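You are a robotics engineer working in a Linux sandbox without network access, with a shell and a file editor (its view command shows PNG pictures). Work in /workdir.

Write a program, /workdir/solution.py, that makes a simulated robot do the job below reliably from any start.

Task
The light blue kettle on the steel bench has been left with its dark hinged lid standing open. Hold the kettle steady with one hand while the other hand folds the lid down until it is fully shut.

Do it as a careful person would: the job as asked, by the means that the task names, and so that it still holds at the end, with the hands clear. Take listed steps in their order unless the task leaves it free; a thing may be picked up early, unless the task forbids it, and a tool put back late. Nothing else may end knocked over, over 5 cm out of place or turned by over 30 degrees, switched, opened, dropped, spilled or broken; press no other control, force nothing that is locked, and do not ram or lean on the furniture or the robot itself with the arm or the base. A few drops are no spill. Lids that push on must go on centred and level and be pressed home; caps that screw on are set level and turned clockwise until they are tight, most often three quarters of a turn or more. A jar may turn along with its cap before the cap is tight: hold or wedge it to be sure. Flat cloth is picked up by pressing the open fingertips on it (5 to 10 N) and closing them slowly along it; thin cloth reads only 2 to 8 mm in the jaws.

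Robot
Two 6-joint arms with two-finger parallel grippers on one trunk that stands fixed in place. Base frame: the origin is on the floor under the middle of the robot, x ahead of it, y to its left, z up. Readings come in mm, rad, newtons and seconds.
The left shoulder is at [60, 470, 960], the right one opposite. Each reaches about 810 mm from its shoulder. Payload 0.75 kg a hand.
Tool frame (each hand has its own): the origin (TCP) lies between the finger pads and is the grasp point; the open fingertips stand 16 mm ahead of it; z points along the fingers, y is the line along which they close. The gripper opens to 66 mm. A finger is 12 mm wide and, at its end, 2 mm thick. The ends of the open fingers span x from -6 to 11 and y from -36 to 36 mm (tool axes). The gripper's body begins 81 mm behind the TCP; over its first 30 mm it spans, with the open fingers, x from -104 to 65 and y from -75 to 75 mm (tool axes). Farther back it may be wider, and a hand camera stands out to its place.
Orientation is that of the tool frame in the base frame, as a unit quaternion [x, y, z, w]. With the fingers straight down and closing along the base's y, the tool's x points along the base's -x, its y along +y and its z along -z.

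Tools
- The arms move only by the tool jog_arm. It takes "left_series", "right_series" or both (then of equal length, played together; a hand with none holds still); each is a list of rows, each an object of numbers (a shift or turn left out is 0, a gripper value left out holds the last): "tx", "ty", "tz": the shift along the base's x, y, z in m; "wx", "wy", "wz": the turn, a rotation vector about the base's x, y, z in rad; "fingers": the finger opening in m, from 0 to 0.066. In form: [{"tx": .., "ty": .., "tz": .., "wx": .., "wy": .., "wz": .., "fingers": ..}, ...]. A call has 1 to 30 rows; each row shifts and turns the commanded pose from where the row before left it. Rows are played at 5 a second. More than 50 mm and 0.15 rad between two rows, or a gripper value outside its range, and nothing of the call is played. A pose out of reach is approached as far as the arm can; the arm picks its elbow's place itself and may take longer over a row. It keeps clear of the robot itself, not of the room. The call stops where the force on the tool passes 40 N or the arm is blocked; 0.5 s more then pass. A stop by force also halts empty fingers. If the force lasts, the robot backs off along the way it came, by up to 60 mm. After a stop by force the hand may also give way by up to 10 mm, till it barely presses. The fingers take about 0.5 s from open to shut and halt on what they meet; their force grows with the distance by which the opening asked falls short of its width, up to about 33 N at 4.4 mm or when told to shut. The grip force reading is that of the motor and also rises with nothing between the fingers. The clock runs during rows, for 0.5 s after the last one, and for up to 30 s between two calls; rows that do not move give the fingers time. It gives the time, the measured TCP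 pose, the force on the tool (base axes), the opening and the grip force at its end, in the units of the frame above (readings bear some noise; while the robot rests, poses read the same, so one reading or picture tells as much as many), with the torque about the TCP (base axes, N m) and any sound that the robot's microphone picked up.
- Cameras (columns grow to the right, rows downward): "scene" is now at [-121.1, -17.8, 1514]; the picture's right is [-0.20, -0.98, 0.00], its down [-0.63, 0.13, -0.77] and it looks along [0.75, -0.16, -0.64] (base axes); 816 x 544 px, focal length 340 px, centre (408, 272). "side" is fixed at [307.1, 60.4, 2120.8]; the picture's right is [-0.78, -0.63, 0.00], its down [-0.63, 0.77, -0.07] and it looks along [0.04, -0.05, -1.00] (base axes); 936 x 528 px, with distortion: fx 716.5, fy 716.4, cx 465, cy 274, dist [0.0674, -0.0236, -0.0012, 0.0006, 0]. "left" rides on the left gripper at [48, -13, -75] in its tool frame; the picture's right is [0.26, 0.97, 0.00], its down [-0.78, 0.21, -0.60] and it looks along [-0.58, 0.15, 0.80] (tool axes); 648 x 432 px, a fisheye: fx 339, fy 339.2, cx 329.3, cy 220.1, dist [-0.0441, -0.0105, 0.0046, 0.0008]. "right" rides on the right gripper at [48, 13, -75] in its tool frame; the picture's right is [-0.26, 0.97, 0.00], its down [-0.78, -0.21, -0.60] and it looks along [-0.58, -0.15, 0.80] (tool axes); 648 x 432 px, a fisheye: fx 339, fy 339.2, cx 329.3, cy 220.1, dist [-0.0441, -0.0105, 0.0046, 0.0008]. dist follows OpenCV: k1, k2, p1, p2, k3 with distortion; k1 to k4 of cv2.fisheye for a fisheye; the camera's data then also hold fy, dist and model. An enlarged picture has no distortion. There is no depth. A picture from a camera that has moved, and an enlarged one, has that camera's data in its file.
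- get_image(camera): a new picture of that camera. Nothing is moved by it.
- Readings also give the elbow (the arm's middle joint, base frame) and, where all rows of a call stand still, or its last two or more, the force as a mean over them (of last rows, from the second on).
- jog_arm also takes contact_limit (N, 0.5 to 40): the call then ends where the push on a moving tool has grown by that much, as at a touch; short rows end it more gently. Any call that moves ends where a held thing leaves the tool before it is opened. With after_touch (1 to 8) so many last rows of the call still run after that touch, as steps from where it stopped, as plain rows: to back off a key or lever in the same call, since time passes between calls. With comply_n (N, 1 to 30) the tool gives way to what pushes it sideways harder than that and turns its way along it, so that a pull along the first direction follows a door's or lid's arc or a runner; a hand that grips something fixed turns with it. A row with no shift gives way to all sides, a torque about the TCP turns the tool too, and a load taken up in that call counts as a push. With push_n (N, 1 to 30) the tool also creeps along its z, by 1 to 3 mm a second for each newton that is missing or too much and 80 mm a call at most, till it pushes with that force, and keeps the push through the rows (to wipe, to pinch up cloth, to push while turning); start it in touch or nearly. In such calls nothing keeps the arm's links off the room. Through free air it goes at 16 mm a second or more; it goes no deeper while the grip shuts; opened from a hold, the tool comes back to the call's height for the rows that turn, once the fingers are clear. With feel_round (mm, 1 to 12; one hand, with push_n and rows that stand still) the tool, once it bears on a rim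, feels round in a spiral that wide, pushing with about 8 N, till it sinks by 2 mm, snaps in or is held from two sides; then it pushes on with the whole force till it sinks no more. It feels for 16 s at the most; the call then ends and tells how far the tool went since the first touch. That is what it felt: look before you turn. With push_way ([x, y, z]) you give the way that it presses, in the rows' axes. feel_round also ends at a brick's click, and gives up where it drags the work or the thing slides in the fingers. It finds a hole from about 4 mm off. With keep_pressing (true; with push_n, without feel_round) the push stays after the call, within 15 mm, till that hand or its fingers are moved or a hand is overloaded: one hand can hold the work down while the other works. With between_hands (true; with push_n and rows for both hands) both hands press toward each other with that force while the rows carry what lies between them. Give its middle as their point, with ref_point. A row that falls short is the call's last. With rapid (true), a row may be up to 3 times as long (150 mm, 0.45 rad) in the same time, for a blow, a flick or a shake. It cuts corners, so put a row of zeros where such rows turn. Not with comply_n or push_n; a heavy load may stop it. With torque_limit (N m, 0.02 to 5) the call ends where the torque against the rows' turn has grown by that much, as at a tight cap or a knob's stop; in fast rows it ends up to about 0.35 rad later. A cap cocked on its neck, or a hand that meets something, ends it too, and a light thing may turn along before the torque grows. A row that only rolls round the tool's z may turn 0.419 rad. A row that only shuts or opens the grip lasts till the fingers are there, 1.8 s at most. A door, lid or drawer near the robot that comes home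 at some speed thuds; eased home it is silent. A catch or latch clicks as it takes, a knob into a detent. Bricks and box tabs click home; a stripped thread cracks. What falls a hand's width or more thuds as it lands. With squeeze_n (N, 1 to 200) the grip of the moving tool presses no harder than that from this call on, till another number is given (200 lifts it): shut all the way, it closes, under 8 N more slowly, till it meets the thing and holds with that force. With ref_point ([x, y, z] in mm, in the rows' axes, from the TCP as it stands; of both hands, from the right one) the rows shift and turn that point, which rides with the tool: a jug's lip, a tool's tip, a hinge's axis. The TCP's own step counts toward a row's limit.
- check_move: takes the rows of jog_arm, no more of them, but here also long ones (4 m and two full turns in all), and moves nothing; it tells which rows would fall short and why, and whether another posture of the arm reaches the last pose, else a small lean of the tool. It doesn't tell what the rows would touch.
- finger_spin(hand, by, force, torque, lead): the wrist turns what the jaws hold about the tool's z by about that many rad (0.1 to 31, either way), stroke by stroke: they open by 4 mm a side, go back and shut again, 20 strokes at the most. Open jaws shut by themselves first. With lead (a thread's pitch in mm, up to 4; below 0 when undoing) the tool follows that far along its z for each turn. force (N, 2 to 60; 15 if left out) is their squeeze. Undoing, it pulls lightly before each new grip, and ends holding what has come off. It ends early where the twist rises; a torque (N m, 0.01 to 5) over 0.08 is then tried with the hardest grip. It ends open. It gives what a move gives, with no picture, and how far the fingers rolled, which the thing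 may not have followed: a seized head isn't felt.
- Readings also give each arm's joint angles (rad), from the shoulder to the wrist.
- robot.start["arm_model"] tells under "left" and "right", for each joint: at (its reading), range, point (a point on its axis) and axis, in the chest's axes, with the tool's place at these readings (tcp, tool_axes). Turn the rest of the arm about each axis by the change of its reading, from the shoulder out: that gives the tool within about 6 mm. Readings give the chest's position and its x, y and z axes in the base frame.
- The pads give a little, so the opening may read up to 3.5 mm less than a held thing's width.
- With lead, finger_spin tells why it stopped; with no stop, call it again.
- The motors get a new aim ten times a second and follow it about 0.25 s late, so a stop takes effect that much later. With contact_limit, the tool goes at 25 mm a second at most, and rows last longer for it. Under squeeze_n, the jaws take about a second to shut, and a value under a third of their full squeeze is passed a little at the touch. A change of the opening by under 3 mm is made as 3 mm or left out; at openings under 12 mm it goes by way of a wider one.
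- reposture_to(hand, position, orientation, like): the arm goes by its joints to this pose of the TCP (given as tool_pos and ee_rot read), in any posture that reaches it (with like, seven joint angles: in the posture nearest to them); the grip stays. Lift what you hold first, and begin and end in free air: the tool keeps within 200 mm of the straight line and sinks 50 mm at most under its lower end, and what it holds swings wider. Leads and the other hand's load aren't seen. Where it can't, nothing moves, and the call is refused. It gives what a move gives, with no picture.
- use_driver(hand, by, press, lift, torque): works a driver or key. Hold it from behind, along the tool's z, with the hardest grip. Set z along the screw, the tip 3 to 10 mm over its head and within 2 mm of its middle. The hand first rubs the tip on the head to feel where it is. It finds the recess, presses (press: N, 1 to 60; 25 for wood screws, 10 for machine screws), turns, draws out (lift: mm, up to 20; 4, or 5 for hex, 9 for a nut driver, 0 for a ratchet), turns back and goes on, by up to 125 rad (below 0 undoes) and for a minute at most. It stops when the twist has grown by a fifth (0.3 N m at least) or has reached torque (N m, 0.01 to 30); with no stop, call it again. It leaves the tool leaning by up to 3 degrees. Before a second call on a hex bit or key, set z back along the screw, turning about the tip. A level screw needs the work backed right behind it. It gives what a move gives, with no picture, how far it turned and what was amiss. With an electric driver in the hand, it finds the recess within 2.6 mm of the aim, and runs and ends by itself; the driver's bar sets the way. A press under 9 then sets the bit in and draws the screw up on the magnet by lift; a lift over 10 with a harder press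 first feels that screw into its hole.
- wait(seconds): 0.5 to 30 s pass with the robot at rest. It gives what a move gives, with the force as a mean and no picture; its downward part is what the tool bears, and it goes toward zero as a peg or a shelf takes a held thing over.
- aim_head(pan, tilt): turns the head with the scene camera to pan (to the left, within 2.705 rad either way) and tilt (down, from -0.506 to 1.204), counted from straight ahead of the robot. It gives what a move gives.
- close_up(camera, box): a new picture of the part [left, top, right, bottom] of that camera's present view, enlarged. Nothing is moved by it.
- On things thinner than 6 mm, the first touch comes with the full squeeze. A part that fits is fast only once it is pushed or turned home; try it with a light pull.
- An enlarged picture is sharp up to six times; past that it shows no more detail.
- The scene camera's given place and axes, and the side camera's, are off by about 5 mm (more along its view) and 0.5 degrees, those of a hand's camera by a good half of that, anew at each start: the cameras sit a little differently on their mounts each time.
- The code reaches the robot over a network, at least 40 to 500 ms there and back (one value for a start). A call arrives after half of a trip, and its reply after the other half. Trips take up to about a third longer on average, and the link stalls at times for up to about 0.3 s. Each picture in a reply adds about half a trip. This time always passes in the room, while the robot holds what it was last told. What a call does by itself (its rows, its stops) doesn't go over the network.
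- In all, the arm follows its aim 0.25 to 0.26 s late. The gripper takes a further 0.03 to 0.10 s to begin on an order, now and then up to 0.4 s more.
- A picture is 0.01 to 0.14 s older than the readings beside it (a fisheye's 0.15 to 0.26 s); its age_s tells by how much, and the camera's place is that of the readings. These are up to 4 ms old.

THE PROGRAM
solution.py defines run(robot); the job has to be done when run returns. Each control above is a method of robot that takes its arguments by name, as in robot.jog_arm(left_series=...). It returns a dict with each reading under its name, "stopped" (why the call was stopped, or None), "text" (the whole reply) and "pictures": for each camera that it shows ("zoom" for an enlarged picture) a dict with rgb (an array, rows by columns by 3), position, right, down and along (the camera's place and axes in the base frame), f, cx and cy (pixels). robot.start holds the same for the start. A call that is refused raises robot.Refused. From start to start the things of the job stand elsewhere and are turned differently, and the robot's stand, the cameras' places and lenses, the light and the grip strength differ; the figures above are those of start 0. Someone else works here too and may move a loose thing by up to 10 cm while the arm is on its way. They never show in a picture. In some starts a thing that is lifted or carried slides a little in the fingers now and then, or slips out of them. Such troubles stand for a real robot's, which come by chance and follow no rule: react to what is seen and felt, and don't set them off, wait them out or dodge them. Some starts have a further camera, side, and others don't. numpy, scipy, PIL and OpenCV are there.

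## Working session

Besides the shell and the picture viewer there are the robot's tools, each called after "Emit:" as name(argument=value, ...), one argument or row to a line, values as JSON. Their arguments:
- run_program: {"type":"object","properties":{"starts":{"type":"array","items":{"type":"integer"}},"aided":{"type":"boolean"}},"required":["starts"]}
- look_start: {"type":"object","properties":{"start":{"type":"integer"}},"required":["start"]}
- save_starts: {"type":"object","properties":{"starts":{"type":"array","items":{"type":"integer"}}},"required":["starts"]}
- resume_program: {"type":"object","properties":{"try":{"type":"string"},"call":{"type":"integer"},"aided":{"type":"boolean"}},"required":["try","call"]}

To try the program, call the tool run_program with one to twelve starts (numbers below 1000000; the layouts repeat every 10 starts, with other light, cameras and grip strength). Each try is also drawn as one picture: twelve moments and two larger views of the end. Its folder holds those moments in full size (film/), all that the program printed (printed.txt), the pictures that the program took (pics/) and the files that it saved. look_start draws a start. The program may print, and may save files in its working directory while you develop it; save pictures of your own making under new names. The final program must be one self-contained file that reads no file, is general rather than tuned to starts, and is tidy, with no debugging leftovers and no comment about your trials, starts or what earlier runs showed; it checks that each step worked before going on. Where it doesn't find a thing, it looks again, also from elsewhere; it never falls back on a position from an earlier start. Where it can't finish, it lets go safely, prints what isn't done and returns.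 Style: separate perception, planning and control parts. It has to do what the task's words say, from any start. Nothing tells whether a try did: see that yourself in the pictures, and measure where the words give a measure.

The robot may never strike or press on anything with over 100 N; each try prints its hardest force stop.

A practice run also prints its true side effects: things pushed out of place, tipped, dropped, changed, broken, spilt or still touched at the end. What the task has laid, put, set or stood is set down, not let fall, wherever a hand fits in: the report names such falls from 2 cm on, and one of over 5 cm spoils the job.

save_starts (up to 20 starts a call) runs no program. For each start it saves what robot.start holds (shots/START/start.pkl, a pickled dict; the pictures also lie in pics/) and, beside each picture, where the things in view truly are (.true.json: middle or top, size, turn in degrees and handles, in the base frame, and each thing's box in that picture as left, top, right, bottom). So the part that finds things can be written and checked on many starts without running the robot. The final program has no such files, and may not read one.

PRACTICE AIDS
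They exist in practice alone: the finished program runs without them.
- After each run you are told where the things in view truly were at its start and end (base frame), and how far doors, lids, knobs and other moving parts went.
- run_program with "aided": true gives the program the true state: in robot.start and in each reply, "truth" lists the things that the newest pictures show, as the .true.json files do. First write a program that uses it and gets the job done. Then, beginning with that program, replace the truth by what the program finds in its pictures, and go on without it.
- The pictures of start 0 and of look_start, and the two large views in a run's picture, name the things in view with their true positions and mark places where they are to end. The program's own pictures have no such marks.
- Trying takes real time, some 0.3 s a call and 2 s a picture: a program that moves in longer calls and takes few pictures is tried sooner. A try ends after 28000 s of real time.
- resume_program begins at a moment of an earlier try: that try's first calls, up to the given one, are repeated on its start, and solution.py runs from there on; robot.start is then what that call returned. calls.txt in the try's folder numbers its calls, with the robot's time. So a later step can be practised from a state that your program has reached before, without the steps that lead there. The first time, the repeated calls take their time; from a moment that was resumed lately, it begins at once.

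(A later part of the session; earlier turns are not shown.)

View /workdir/my/m_scene.png

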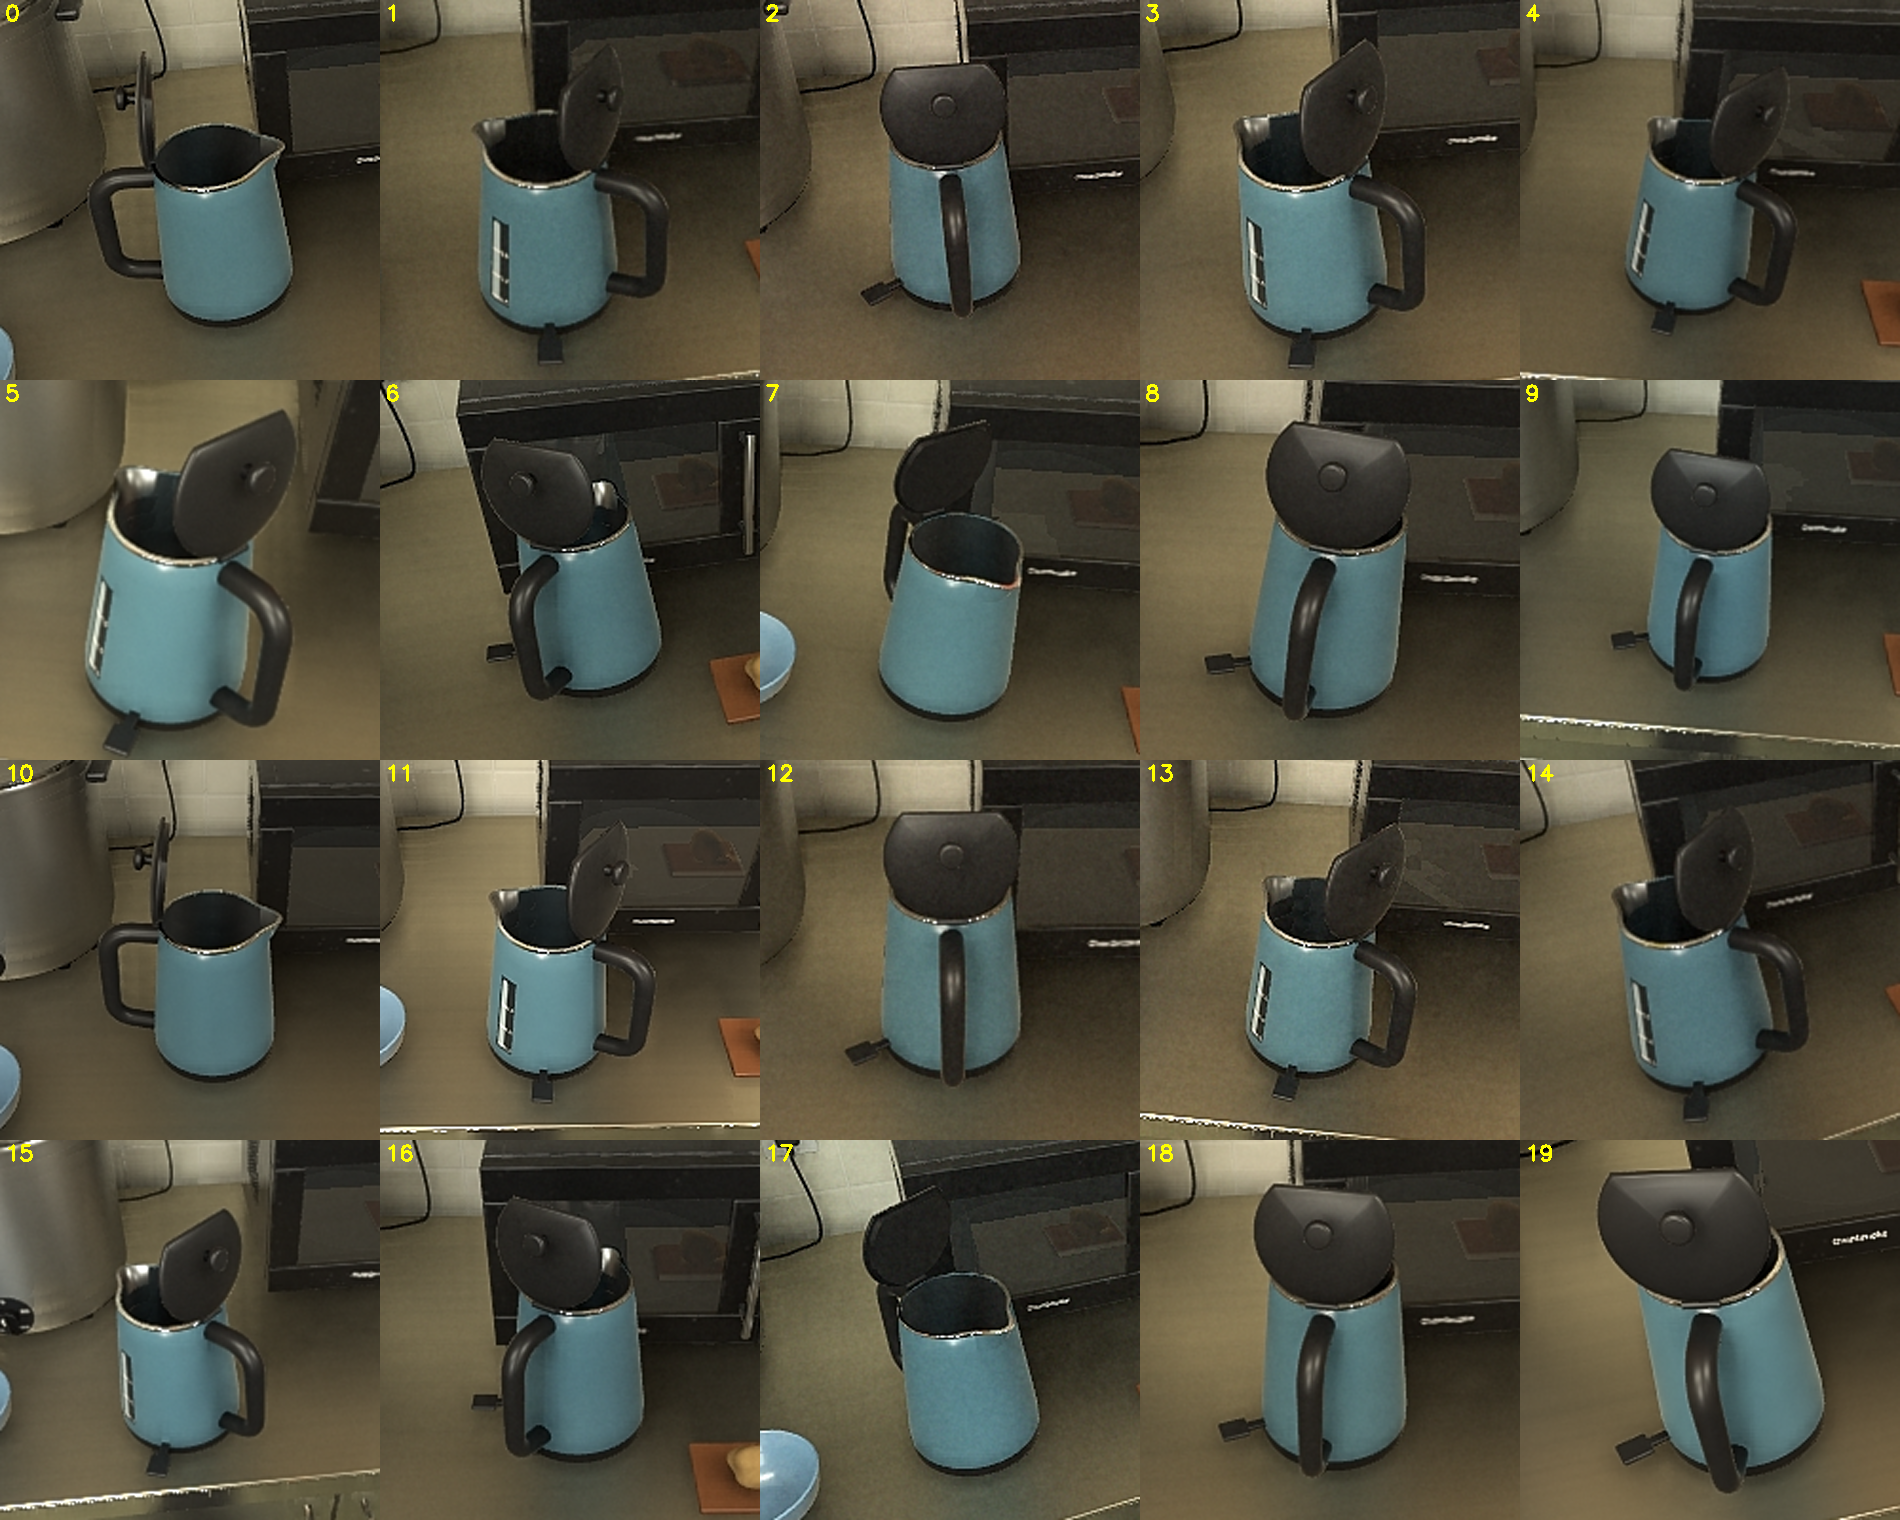

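View /workdir/my/m_side.png

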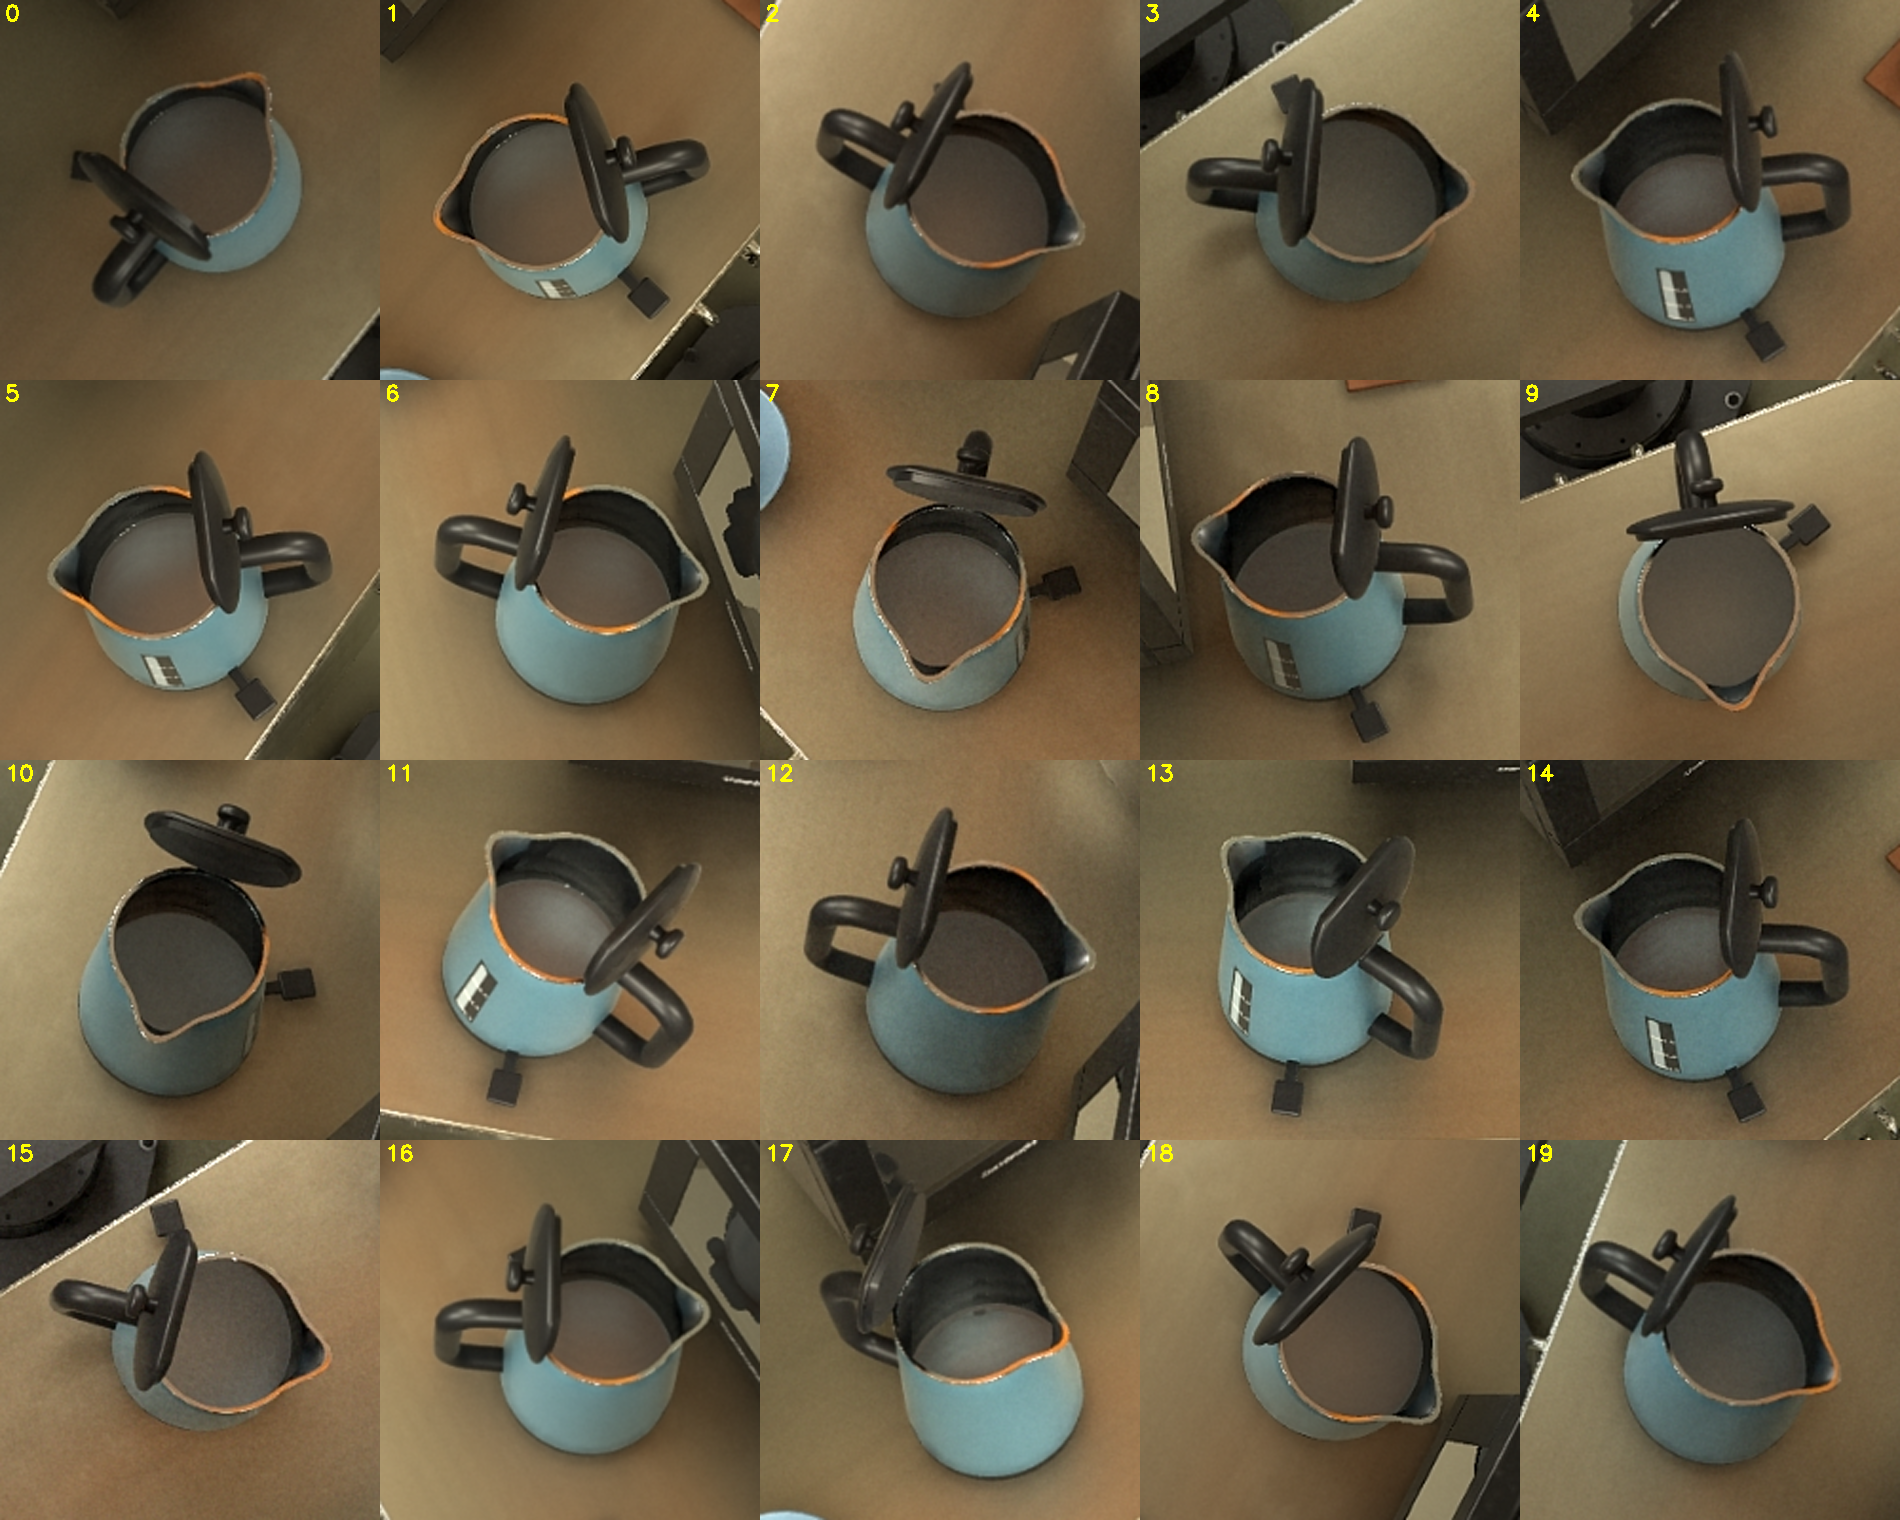

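View /workdir/my/m_full.png

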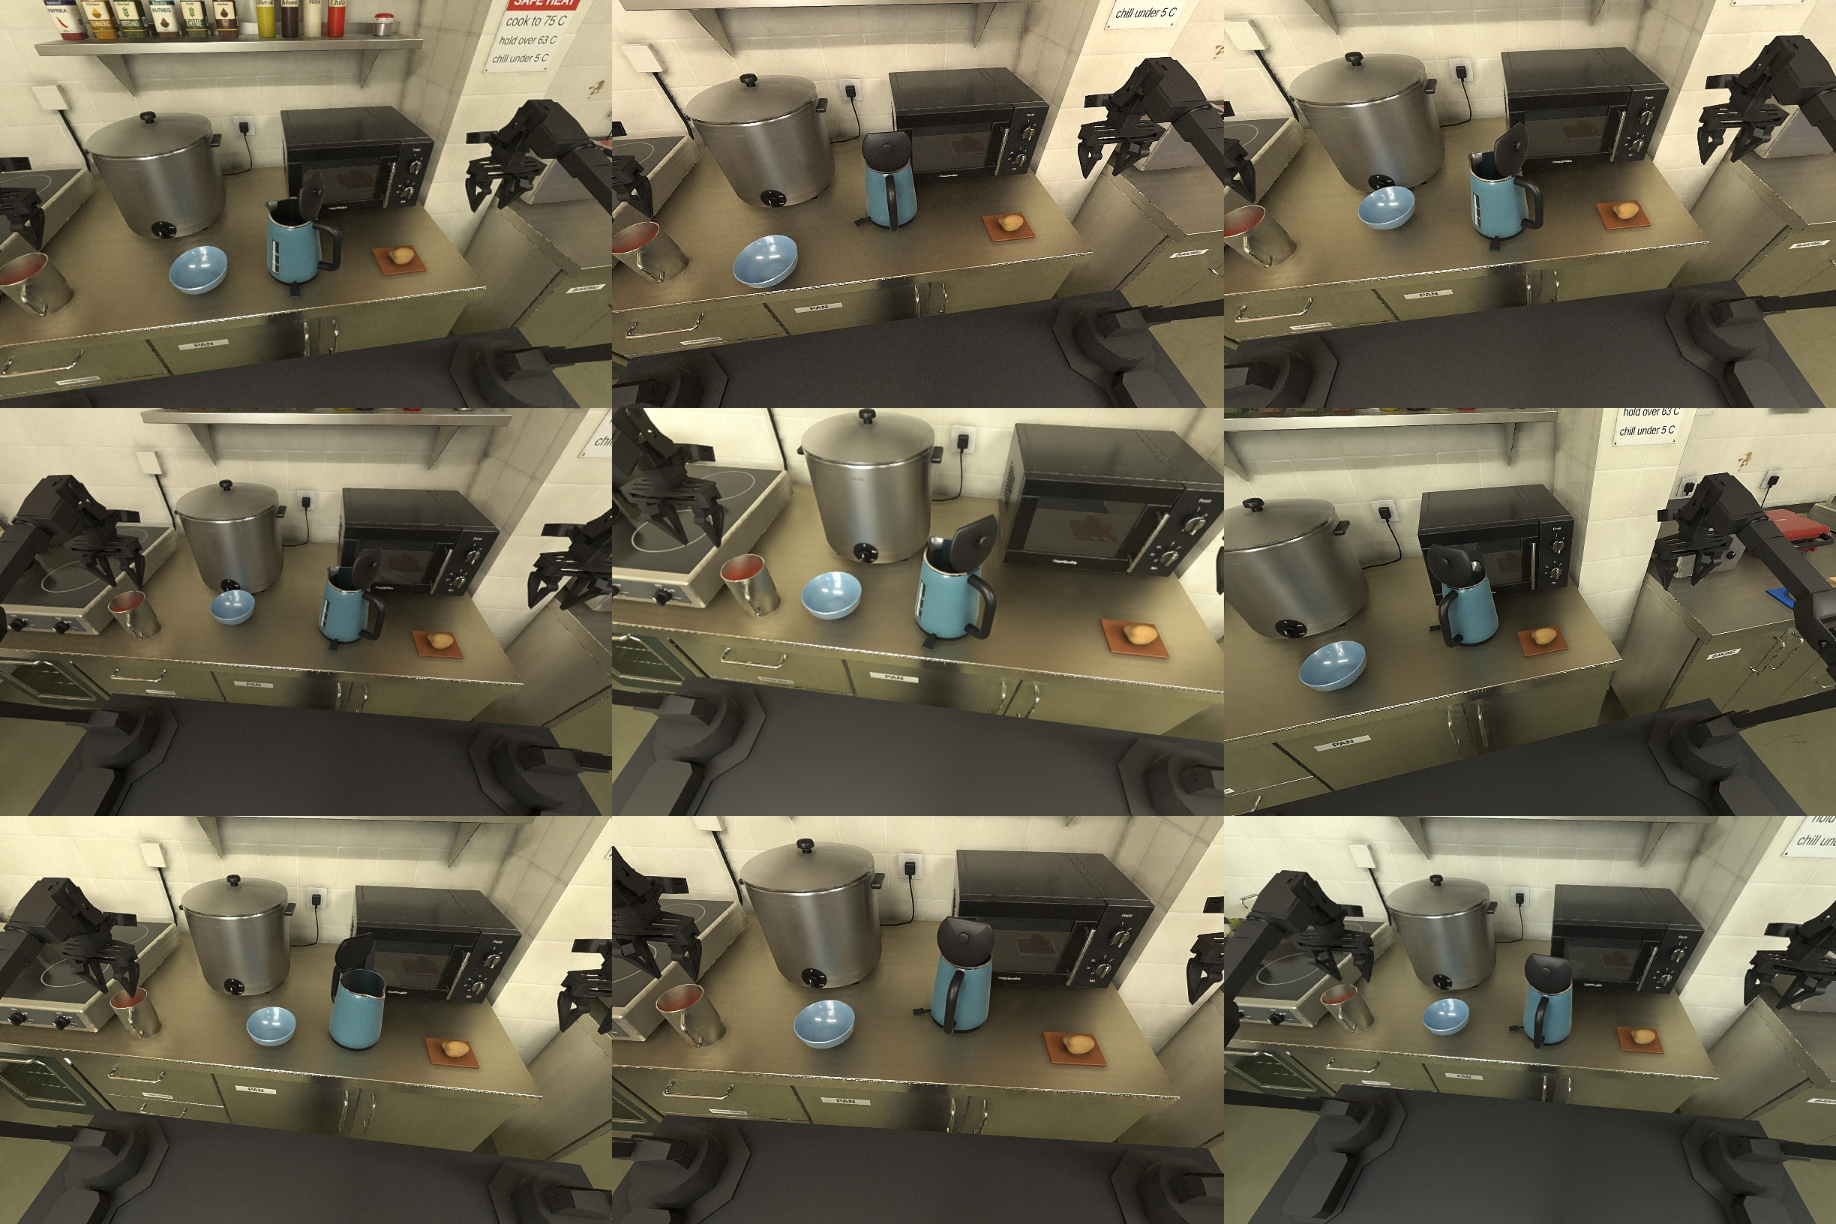

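```bash
cd /workdir; python3 -c "
import pickle,json
for s in range(10):
    seen={}
    for c in ('scene','side','left','right'):
        for x in json.load(open(f'shots/{s}/pics/000_{c}.true.json'))['things']: seen[x['name']]=x
    print(s,'; '.join(f\"{n[:16]} {[int(v) for v in x['centre']]}\" for n,x in sorted(seen.items()) if 'dial' not in n and 'knob' not in n and n[:6]!='kettle'))
print(sorted(seen))
"
cat > solution.py <<'E'
import numpy as np, pickle, time
def run(robot):
    st=robot.start
    out={}
    tr=st['truth']
    print(type(tr)); print(tr if isinstance(tr,dict) and 0 else str(tr)[:600])
    things=tr['things'] if isinstance(tr,dict) else tr
    k=[x for x in things if x['name']=='kettle'][0]
    c=np.array(k['centre'])+[0,0,50]
    for cam in ('scene','side'):
        p=st['pictures'][cam]
        d=c-p['position']; z=d@p['along']
        u=p['cx']+p['f']*(d@p['right'])/z; v=p['cy']+p['f']*(d@p['down'])/z
        h=p['f']*190/z
        r=robot.close_up(camera=cam,box=[int(u-1.3*h),int(v-h),int(u+1.3*h),int(v+h)])
        print(r['text']); print({a:(b if a!='rgb' else b.shape) for a,b in r['pictures']['zoom'].items()})
        out[cam]=r
    out['truth']=things
    pickle.dump(out,open('zoom.pkl','wb'))
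E
```

```text
0 baking potato [381, -356, 928]; blue soup bowl [321, 300, 931]; microwave door [618, -224, 1041]; small vegetable  [380, -350, 904]; soup jug [350, 569, 963]; soup kettle lid [713, 340, 1225]
1 baking potato [381, -356, 928]; blue soup bowl [380, 204, 931]; microwave door [618, -224, 1041]; small vegetable  [380, -350, 904]; soup jug [350, 569, 963]; soup kettle lid [713, 340, 1225]
2 baking potato [381, -356, 928]; blue soup bowl [318, 300, 931]; microwave door [618, -224, 1041]; small vegetable  [380, -350, 904]; soup jug [350, 569, 963]; soup kettle lid [713, 340, 1225]
3 baking potato [381, -356, 928]; blue soup bowl [448, 300, 931]; microwave door [618, -224, 1041]; small vegetable  [380, -350, 904]; soup jug [350, 569, 963]; soup kettle lid [713, 340, 1225]
4 baking potato [381, -356, 928]; blue soup bowl [449, 300, 931]; microwave door [618, -224, 1041]; small vegetable  [380, -350, 904]; soup jug [350, 569, 963]; soup kettle lid [713, 340, 1225]
5 baking potato [381, -456, 928]; blue soup bowl [380, 283, 931]; microwave door [618, -324, 1041]; small vegetable  [380, -450, 904]; soup jug [350, 469, 963]
6 baking potato [431, -206, 928]; blue soup bowl [430, 337, 931]; small vegetable  [430, -200, 904]; soup jug [400, 719, 963]
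7 baking potato [431, -356, 928]; blue soup bowl [430, 174, 931]; small vegetable  [430, -350, 904]; soup jug [400, 569, 963]
8 baking potato [381, -356, 928]; blue soup bowl [380, 261, 931]; microwave door [618, -224, 1041]; small vegetable  [380, -350, 904]; soup jug [350, 569, 963]; soup kettle lid [713, 340, 1225]
9 baking potato [381, -306, 928]; blue soup bowl [380, 317, 931]; microwave door [618, -174, 1041]; small vegetable  [380, -300, 904]; soup jug [350, 619, 963]; soup kettle [713, 390, 1050]; soup kettle lid [713, 390, 1225]
['baking potato', 'blue soup bowl', 'induction hob back right knob', 'kettle', 'kettle lid', 'kettle switch', 'microwave door', 'microwave power dial', 'microwave timer dial', 'small vegetable board', 'soup jug', 'soup kettle', 'soup kettle heat dial', 'soup kettle lid']
```

Emit:
run_program(
  starts=[0,2,4],
  aided=true,
)

```text
start 0: the program ran to its end; ended at 0 s after 2 calls; force stops 0; side effects: none; picture: runs/002_start0/film.png
truly, at the start (base frame, mm): kettle middle [446.0, 42.0, 998.0], turned 91.0 degrees; kettle lid middle [445.0, 64.0, 1156.0], turned to 82.0 degrees (shut 0.0, open 82.0); soup jug middle [350.0, 569.0, 963.0], turned -150.0 degrees; baking potato middle [381.0, -356.0, 928.0], turned -70.0 degrees; blue soup bowl middle [321.0, 300.0, 931.0], turned -90.0 degrees; small vegetable board middle [380.0, -350.0, 904.0], turned -90.0 degrees; microwave power dial middle [590.0, -453.0, 1094.0], turned to 180.0 degrees (shut 0.0, open 180.0); microwave timer dial middle [590.0, -453.0, 997.0], turned to 0.0 degrees (shut 0.0, open 300.0); soup kettle heat dial middle [538.0, 340.0, 952.0], turned to 210.0 degrees (shut 210.0, open 0.0); induction hob back right knob middle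 [305.0, 775.0, 965.0], turned to 0.0 degrees (shut 0.0, open 170.0); microwave door middle [618.0, -224.0, 1041.0], turned to 0.0 degrees (shut 0.0, open 100.0); soup kettle lid middle [713.0, 340.0, 1225.0], turned -90.0 degrees
truly, at the end (base frame, mm): kettle middle [446.0, 42.0, 998.0], turned 91.0 degrees; kettle lid middle [445.0, 64.0, 1156.0], turned to 82.0 degrees (shut 0.0, open 82.0); soup jug middle [350.0, 569.0, 963.0], turned -150.0 degrees; baking potato middle [381.0, -356.0, 928.0], turned -70.0 degrees; blue soup bowl middle [321.0, 300.0, 931.0], turned -90.0 degrees; small vegetable board middle [380.0, -350.0, 904.0], turned -90.0 degrees; microwave power dial middle [590.0, -453.0, 1094.0], turned to 180.0 degrees (shut 0.0, open 180.0); microwave timer dial middle [590.0, -453.0, 997.0], turned to 0.0 degrees (shut 0.0, open 300.0); soup kettle heat dial middle [538.0, 340.0, 952.0], turned to 210.0 degrees (shut 210.0, open 0.0); induction hob back right knob middle [305.0, 775.0, 965.0], turned to 0.0 degrees (shut 0.0, open 170.0); microwave door middle [618.0, -224.0, 1041.0], turned to 0.0 degrees (shut 0.0, open 100.0); soup kettle lid middle [713.0, 340.0, 1225.0], turned -90.0 degrees
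truly, parts that move: kettle lid turns from 0 (shut) to 82 (open) degrees: 82 at the start, 82 to 82 on the way, 82 at the end; microwave power dial turns from 0 (shut) to 180 (open) degrees: 180 at the start, 180 to 180 on the way, 180 at the end; microwave timer dial turns from 0 (shut) to 300 (open) degrees: 0 at the start, 0 to 0 on the way, 0 at the end; soup kettle heat dial turns from 210 (shut) to 0 (open) degrees: 210 at the start, 210 to 210 on the way, 210 at the end; induction hob back right knob turns from 0 (shut) to 170 (open) degrees: 0 at the start, 0 to 0 on the way, 0 at the end; microwave door turns from 0 (shut) to 100 (open) degrees: 0 at the start, 0 to 0 on the way, 0 at the end
<class 'list'>
[{'name': 'kettle', 'centre': [446.0, 42.0, 998.0], 'size': [219.0, 156.0, 196.0], 'yaw': 91.0, 'tilt': 0, 'foot_top_z': [900.0, 1096.0], 'handles': [[444.0, 136.0, 1013.0]]}, {'name': 'kettle lid', 'centre': [445.0, 64.0, 1156.0], 'handles': [[445.0, 85.0, 1176.0]], 'moves': 'turns', 'axis': [-1.0, -0.02, 0.0], 'pivot': [446.0, 72.0, 1099.0], 'now': 82.0, 'shut_open': [0.0, 82.0]}, {'name': 'soup jug', 'centre': [350.0, 569.0, 963.0], 'size': [142.0, 92.0, 125.0], 'yaw': -150.0, 'tilt': 0, 'foot_top_z': [900.0, 1025.0]}, {'name': 'baking potato', 'centre': [381.0, -356.0, 928.0], 'size': [77.
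3.01 times; it has an f, cx and cy of its own
{'position': array([-121.1,  -17.8, 1514. ]), 'right': array([-0.2039, -0.979 ,  0.    ]), 'down': array([-0.6293,  0.1311, -0.766 ]), 'along': array([ 0.7499, -0.1562, -0.6428]), 'f': 1021.5, 'cx': 659.0, 'cy': 261.5, 'age_s': 0.036, 'rgb': (544, 816, 3)}
2.08 times; it has an f, cx and cy of its own
{'position': array([ 307.1,   60.4, 2120.8]), 'right': array([-0.7754, -0.6315,  0.    ]), 'down': array([-0.63  ,  0.7736, -0.0683]), 'along': array([ 0.0431, -0.0529, -0.9977]), 'f': 1493.0, 'cx': 601.1, 'cy': 303.0, 'age_s': 0.018, 'rgb': (526, 936, 3)}

start 2: the program ran to its end; ended at 1 s after 2 calls; force stops 0; side effects: none; picture: runs/002_start2/film.png
truly, at the start (base frame, mm): kettle middle [466.0, -15.0, 998.0], turned -180.0 degrees; kettle lid middle [444.0, -16.0, 1156.0], turned to 82.0 degrees (shut 0.0, open 82.0); soup jug middle [350.0, 569.0, 963.0], turned -150.0 degrees; baking potato middle [381.0, -356.0, 928.0], turned -70.0 degrees; blue soup bowl middle [318.0, 300.0, 931.0], turned -90.0 degrees; small vegetable board middle [380.0, -350.0, 904.0], turned -90.0 degrees; microwave power dial middle [590.0, -453.0, 1094.0], turned to 180.0 degrees (shut 0.0, open 180.0); microwave timer dial middle [590.0, -453.0, 997.0], turned to 0.0 degrees (shut 0.0, open 300.0); soup kettle heat dial middle [538.0, 340.0, 952.0], turned to 210.0 degrees (shut 210.0, open 0.0); induction hob back right knob middle [305.0, 775.0, 965.0], turned to 0.0 degrees (shut 0.0, open 170.0); microwave door middle [618.0, -224.0, 1041.0], turned to 0.0 degrees (shut 0.0, open 100.0); soup kettle lid middle [713.0, 340.0, 1225.0], turned -90.0 degrees
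truly, at the end (base frame, mm): kettle middle [466.0, -15.0, 998.0], turned -180.0 degrees; kettle lid middle [444.0, -16.0, 1156.0], turned to 82.0 degrees (shut 0.0, open 82.0); soup jug middle [350.0, 569.0, 963.0], turned -150.0 degrees; baking potato middle [381.0, -356.0, 928.0], turned -70.0 degrees; blue soup bowl middle [318.0, 300.0, 931.0], turned -90.0 degrees; small vegetable board middle [380.0, -350.0, 904.0], turned -90.0 degrees; microwave power dial middle [590.0, -453.0, 1094.0], turned to 180.0 degrees (shut 0.0, open 180.0); microwave timer dial middle [590.0, -453.0, 997.0], turned to 0.0 degrees (shut 0.0, open 300.0); soup kettle heat dial middle [538.0, 340.0, 952.0], turned to 210.0 degrees (shut 210.0, open 0.0); induction hob back right knob middle [305.0, 775.0, 965.0], turned to 0.0 degrees (shut 0.0, open 170.0); microwave door middle [618.0, -224.0, 1041.0], turned to 0.0 degrees (shut 0.0, open 100.0); soup kettle lid middle [713.0, 340.0, 1225.0], turned -90.0 degrees
truly, parts that move: kettle lid turns from 0 (shut) to 82 (open) degrees: 82 at the start, 82 to 82 on the way, 82 at the end; microwave power dial turns from 0 (shut) to 180 (open) degrees: 180 at the start, 180 to 180 on the way, 180 at the end; microwave timer dial turns from 0 (shut) to 300 (open) degrees: 0 at the start, 0 to 0 on the way, 0 at the end; soup kettle heat dial turns from 210 (shut) to 0 (open) degrees: 210 at the start, 210 to 210 on the way, 210 at the end; induction hob back right knob turns from 0 (shut) to 170 (open) degrees: 0 at the start, 0 to 0 on the way, 0 at the end; microwave door turns from 0 (shut) to 100 (open) degrees: 0 at the start, 0 to 0 on the way, 0 at the end
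<class 'list'>
[{'name': 'kettle', 'centre': [466.0, -15.0, 998.0], 'size': [219.0, 156.0, 196.0], 'yaw': -180.0, 'tilt': 0, 'foot_top_z': [900.0, 1096.0], 'handles': [[372.0, -15.0, 1013.0]]}, {'name': 'kettle lid', 'centre': [444.0, -16.0, 1156.0], 'handles': [[423.0, -15.0, 1176.0]], 'moves': 'turns', 'axis': [0.0, -1.0, 0.0], 'pivot': [435.0, -15.0, 1099.0], 'now': 82.0, 'shut_open': [0.0, 82.0]}, {'name': 'soup jug', 'centre': [350.0, 569.0, 963.0], 'size': [142.0, 92.0, 125.0], 'yaw': -150.0, 'tilt': 0, 'foot_top_z': [900.0, 1025.0]}, {'name': 'baking potato', 'centre': [381.0, -356.0, 928.0], 'size': 
2.92 times; it has an f, cx and cy of its own
{'position': array([-123.2,  -11.8, 1508. ]), 'right': array([-0.1395, -0.9902,  0.    ]), 'down': array([-0.6877,  0.0969, -0.7195]), 'along': array([ 0.7125, -0.1004, -0.6945]), 'f': 1056.6, 'cx': 522.1, 'cy': 380.2, 'age_s': 0.1, 'rgb': (544, 816, 3)}
2.05 times; it has an f, cx and cy of its own
{'position': array([ 467.9, -239.6, 2089.6]), 'right': array([0.8816, 0.472 , 0.    ]), 'down': array([ 0.4557, -0.8511, -0.2606]), 'along': array([-0.123 ,  0.2298, -0.9654]), 'f': 1470.4, 'cx': 325.0, 'cy': 153.4, 'age_s': 0.108, 'rgb': (526, 936, 3)}

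start 4: the program ran to its end; ended at 0 s after 2 calls; force stops 0; side effects: none; picture: runs/002_start4/film.png
truly, at the start (base frame, mm): kettle middle [413.0, -84.0, 998.0], turned -135.0 degrees; kettle lid middle [398.0, -100.0, 1156.0], turned to 82.0 degrees (shut 0.0, open 82.0); soup jug middle [350.0, 569.0, 963.0], turned -150.0 degrees; baking potato middle [381.0, -356.0, 928.0], turned -70.0 degrees; small vegetable board middle [380.0, -350.0, 904.0], turned -90.0 degrees; microwave power dial middle [590.0, -453.0, 1094.0], turned to 180.0 degrees (shut 0.0, open 180.0); blue soup bowl middle [449.0, 300.0, 931.0], turned -90.0 degrees; microwave timer dial middle [590.0, -453.0, 997.0], turned to 0.0 degrees (shut 0.0, open 300.0); soup kettle heat dial middle [538.0, 340.0, 952.0], turned to 210.0 degrees (shut 210.0, open 0.0); induction hob back right knob middle [305.0, 775.0, 965.0], turned to 0.0 degrees (shut 0.0, open 170.0); microwave door middle [618.0, -224.0, 1041.0], turned to 0.0 degrees (shut 0.0, open 100.0); soup kettle lid middle [713.0, 340.0, 1225.0], turned -90.0 degrees
truly, at the end (base frame, mm): kettle middle [413.0, -84.0, 998.0], turned -135.0 degrees; kettle lid middle [398.0, -100.0, 1156.0], turned to 82.0 degrees (shut 0.0, open 82.0); soup jug middle [350.0, 569.0, 963.0], turned -150.0 degrees; baking potato middle [381.0, -356.0, 928.0], turned -70.0 degrees; small vegetable board middle [380.0, -350.0, 904.0], turned -90.0 degrees; microwave power dial middle [590.0, -453.0, 1094.0], turned to 180.0 degrees (shut 0.0, open 180.0); blue soup bowl middle [449.0, 300.0, 931.0], turned -90.0 degrees; microwave timer dial middle [590.0, -453.0, 997.0], turned to 0.0 degrees (shut 0.0, open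 300.0); soup kettle heat dial middle [538.0, 340.0, 952.0], turned to 210.0 degrees (shut 210.0, open 0.0); induction hob back right knob middle [305.0, 775.0, 965.0], turned to 0.0 degrees (shut 0.0, open 170.0); microwave door middle [618.0, -224.0, 1041.0], turned to 0.0 degrees (shut 0.0, open 100.0); soup kettle lid middle [713.0, 340.0, 1225.0], turned -90.0 degrees
truly, parts that move: kettle lid turns from 0 (shut) to 82 (open) degrees: 82 at the start, 82 to 82 on the way, 82 at the end; microwave power dial turns from 0 (shut) to 180 (open) degrees: 180 at the start, 180 to 180 on the way, 180 at the end; microwave timer dial turns from 0 (shut) to 300 (open) degrees: 0 at the start, 0 to 0 on the way, 0 at the end; soup kettle heat dial turns from 210 (shut) to 0 (open) degrees: 210 at the start, 210 to 210 on the way, 210 at the end; induction hob back right knob turns from 0 (shut) to 170 (open) degrees: 0 at the start, 0 to 0 on the way, 0 at the end; microwave door turns from 0 (shut) to 100 (open) degrees: 0 at the start, 0 to 0 on the way, 0 at the end
<class 'list'>
[{'name': 'kettle', 'centre': [413.0, -84.0, 998.0], 'size': [219.0, 156.0, 196.0], 'yaw': -135.0, 'tilt': 0, 'foot_top_z': [900.0, 1096.0], 'handles': [[347.0, -151.0, 1013.0]]}, {'name': 'kettle lid', 'centre': [398.0, -100.0, 1156.0], 'handles': [[383.0, -115.0, 1176.0]], 'moves': 'turns', 'axis': [0.71, -0.7, 0.0], 'pivot': [392.0, -106.0, 1099.0], 'now': 82.0, 'shut_open': [0.0, 82.0]}, {'name': 'soup jug', 'centre': [350.0, 569.0, 963.0], 'size': [142.0, 92.0, 125.0], 'yaw': -150.0, 'tilt': 0, 'foot_top_z': [900.0, 1025.0]}, {'name': 'baking potato', 'centre': [381.0, -356.0, 928.0], 'si
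3.06 times; it has an f, cx and cy of its own
{'position': array([-122.7,    6.9, 1507.7]), 'right': array([ 0.0814, -0.9967,  0.    ]), 'down': array([-0.6949, -0.0567, -0.7168]), 'along': array([ 0.7144,  0.0583, -0.6973]), 'f': 995.8, 'cx': 218.5, 'cy': 327.0, 'age_s': 0.092, 'rgb': (544, 816, 3)}
2.12 times; it has an f, cx and cy of its own
{'position': array([ 103.3,  152.3, 2075.7]), 'right': array([-0.7575, -0.6528,  0.    ]), 'down': array([-0.6097,  0.7075, -0.3573]), 'along': array([ 0.2332, -0.2707, -0.934 ]), 'f': 1522.0, 'cx': 579.5, 'cy': 247.8, 'age_s': 0.103, 'rgb': (526, 936, 3)}
```

```bash
cd /workdir; ls -R runs/002_start0; cat runs/002_start0/calls.txt; python3 -c "
import pickle,cv2,numpy as np
rows=[]
for s in (0,2,4):
    o=pickle.load(open(f'runs/002_start{s}/zoom.pkl','rb'))
    rows.append(np.hstack([o['scene']['pictures']['zoom']['rgb'][:526,100:720],o['side']['pictures']['zoom']['rgb'][:,160:780]]))
    if s==0: print([x for x in o['truth'] if 'switch' in x['name']])
cv2.imwrite('my/z.png',np.vstack(rows)[...,::-1])
"; grep -ho '{"name": "kettle switch"[^}]*}' shots/[1-4]/pics/*.true.json | head -3;  grep -ho '{"name": "soup kettle",[^}]*}' shots/*/pics/*.true.json | head -1
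```

```text
runs/002_start0:
calls.txt
film
film.png
pics
printed.txt
solution.py
zoom.pkl

runs/002_start0/film:
00_0s.png
01_0s.png
02_0s.png
03_0s.png
04_0s.png
05_0s.png
06_0s.png
07_0s.png
08_0s.png
09_0s.png
10_0s.png
11_0s.png

runs/002_start0/pics:
000_left.json
000_left.png
000_right.json
000_right.png
000_scene.json
000_scene.png
000_side.json
000_side.png
001_zoom.json
001_zoom.png
002_zoom.json
002_zoom.png
1 0.1 s close_up
2 0.3 s close_up
[]
{"name": "soup kettle", "centre": [713.0, 390.0, 1050.0], "size": [380.0, 324.0, 300.0], "yaw": -90.0, "tilt": 0, "foot_top_z": [900.0, 1200.0], "handles": [[713.0, 205.0, 1162.0], [713.0, 575.0, 1162.0]], "box": [59, 235, 318, 500]}
```

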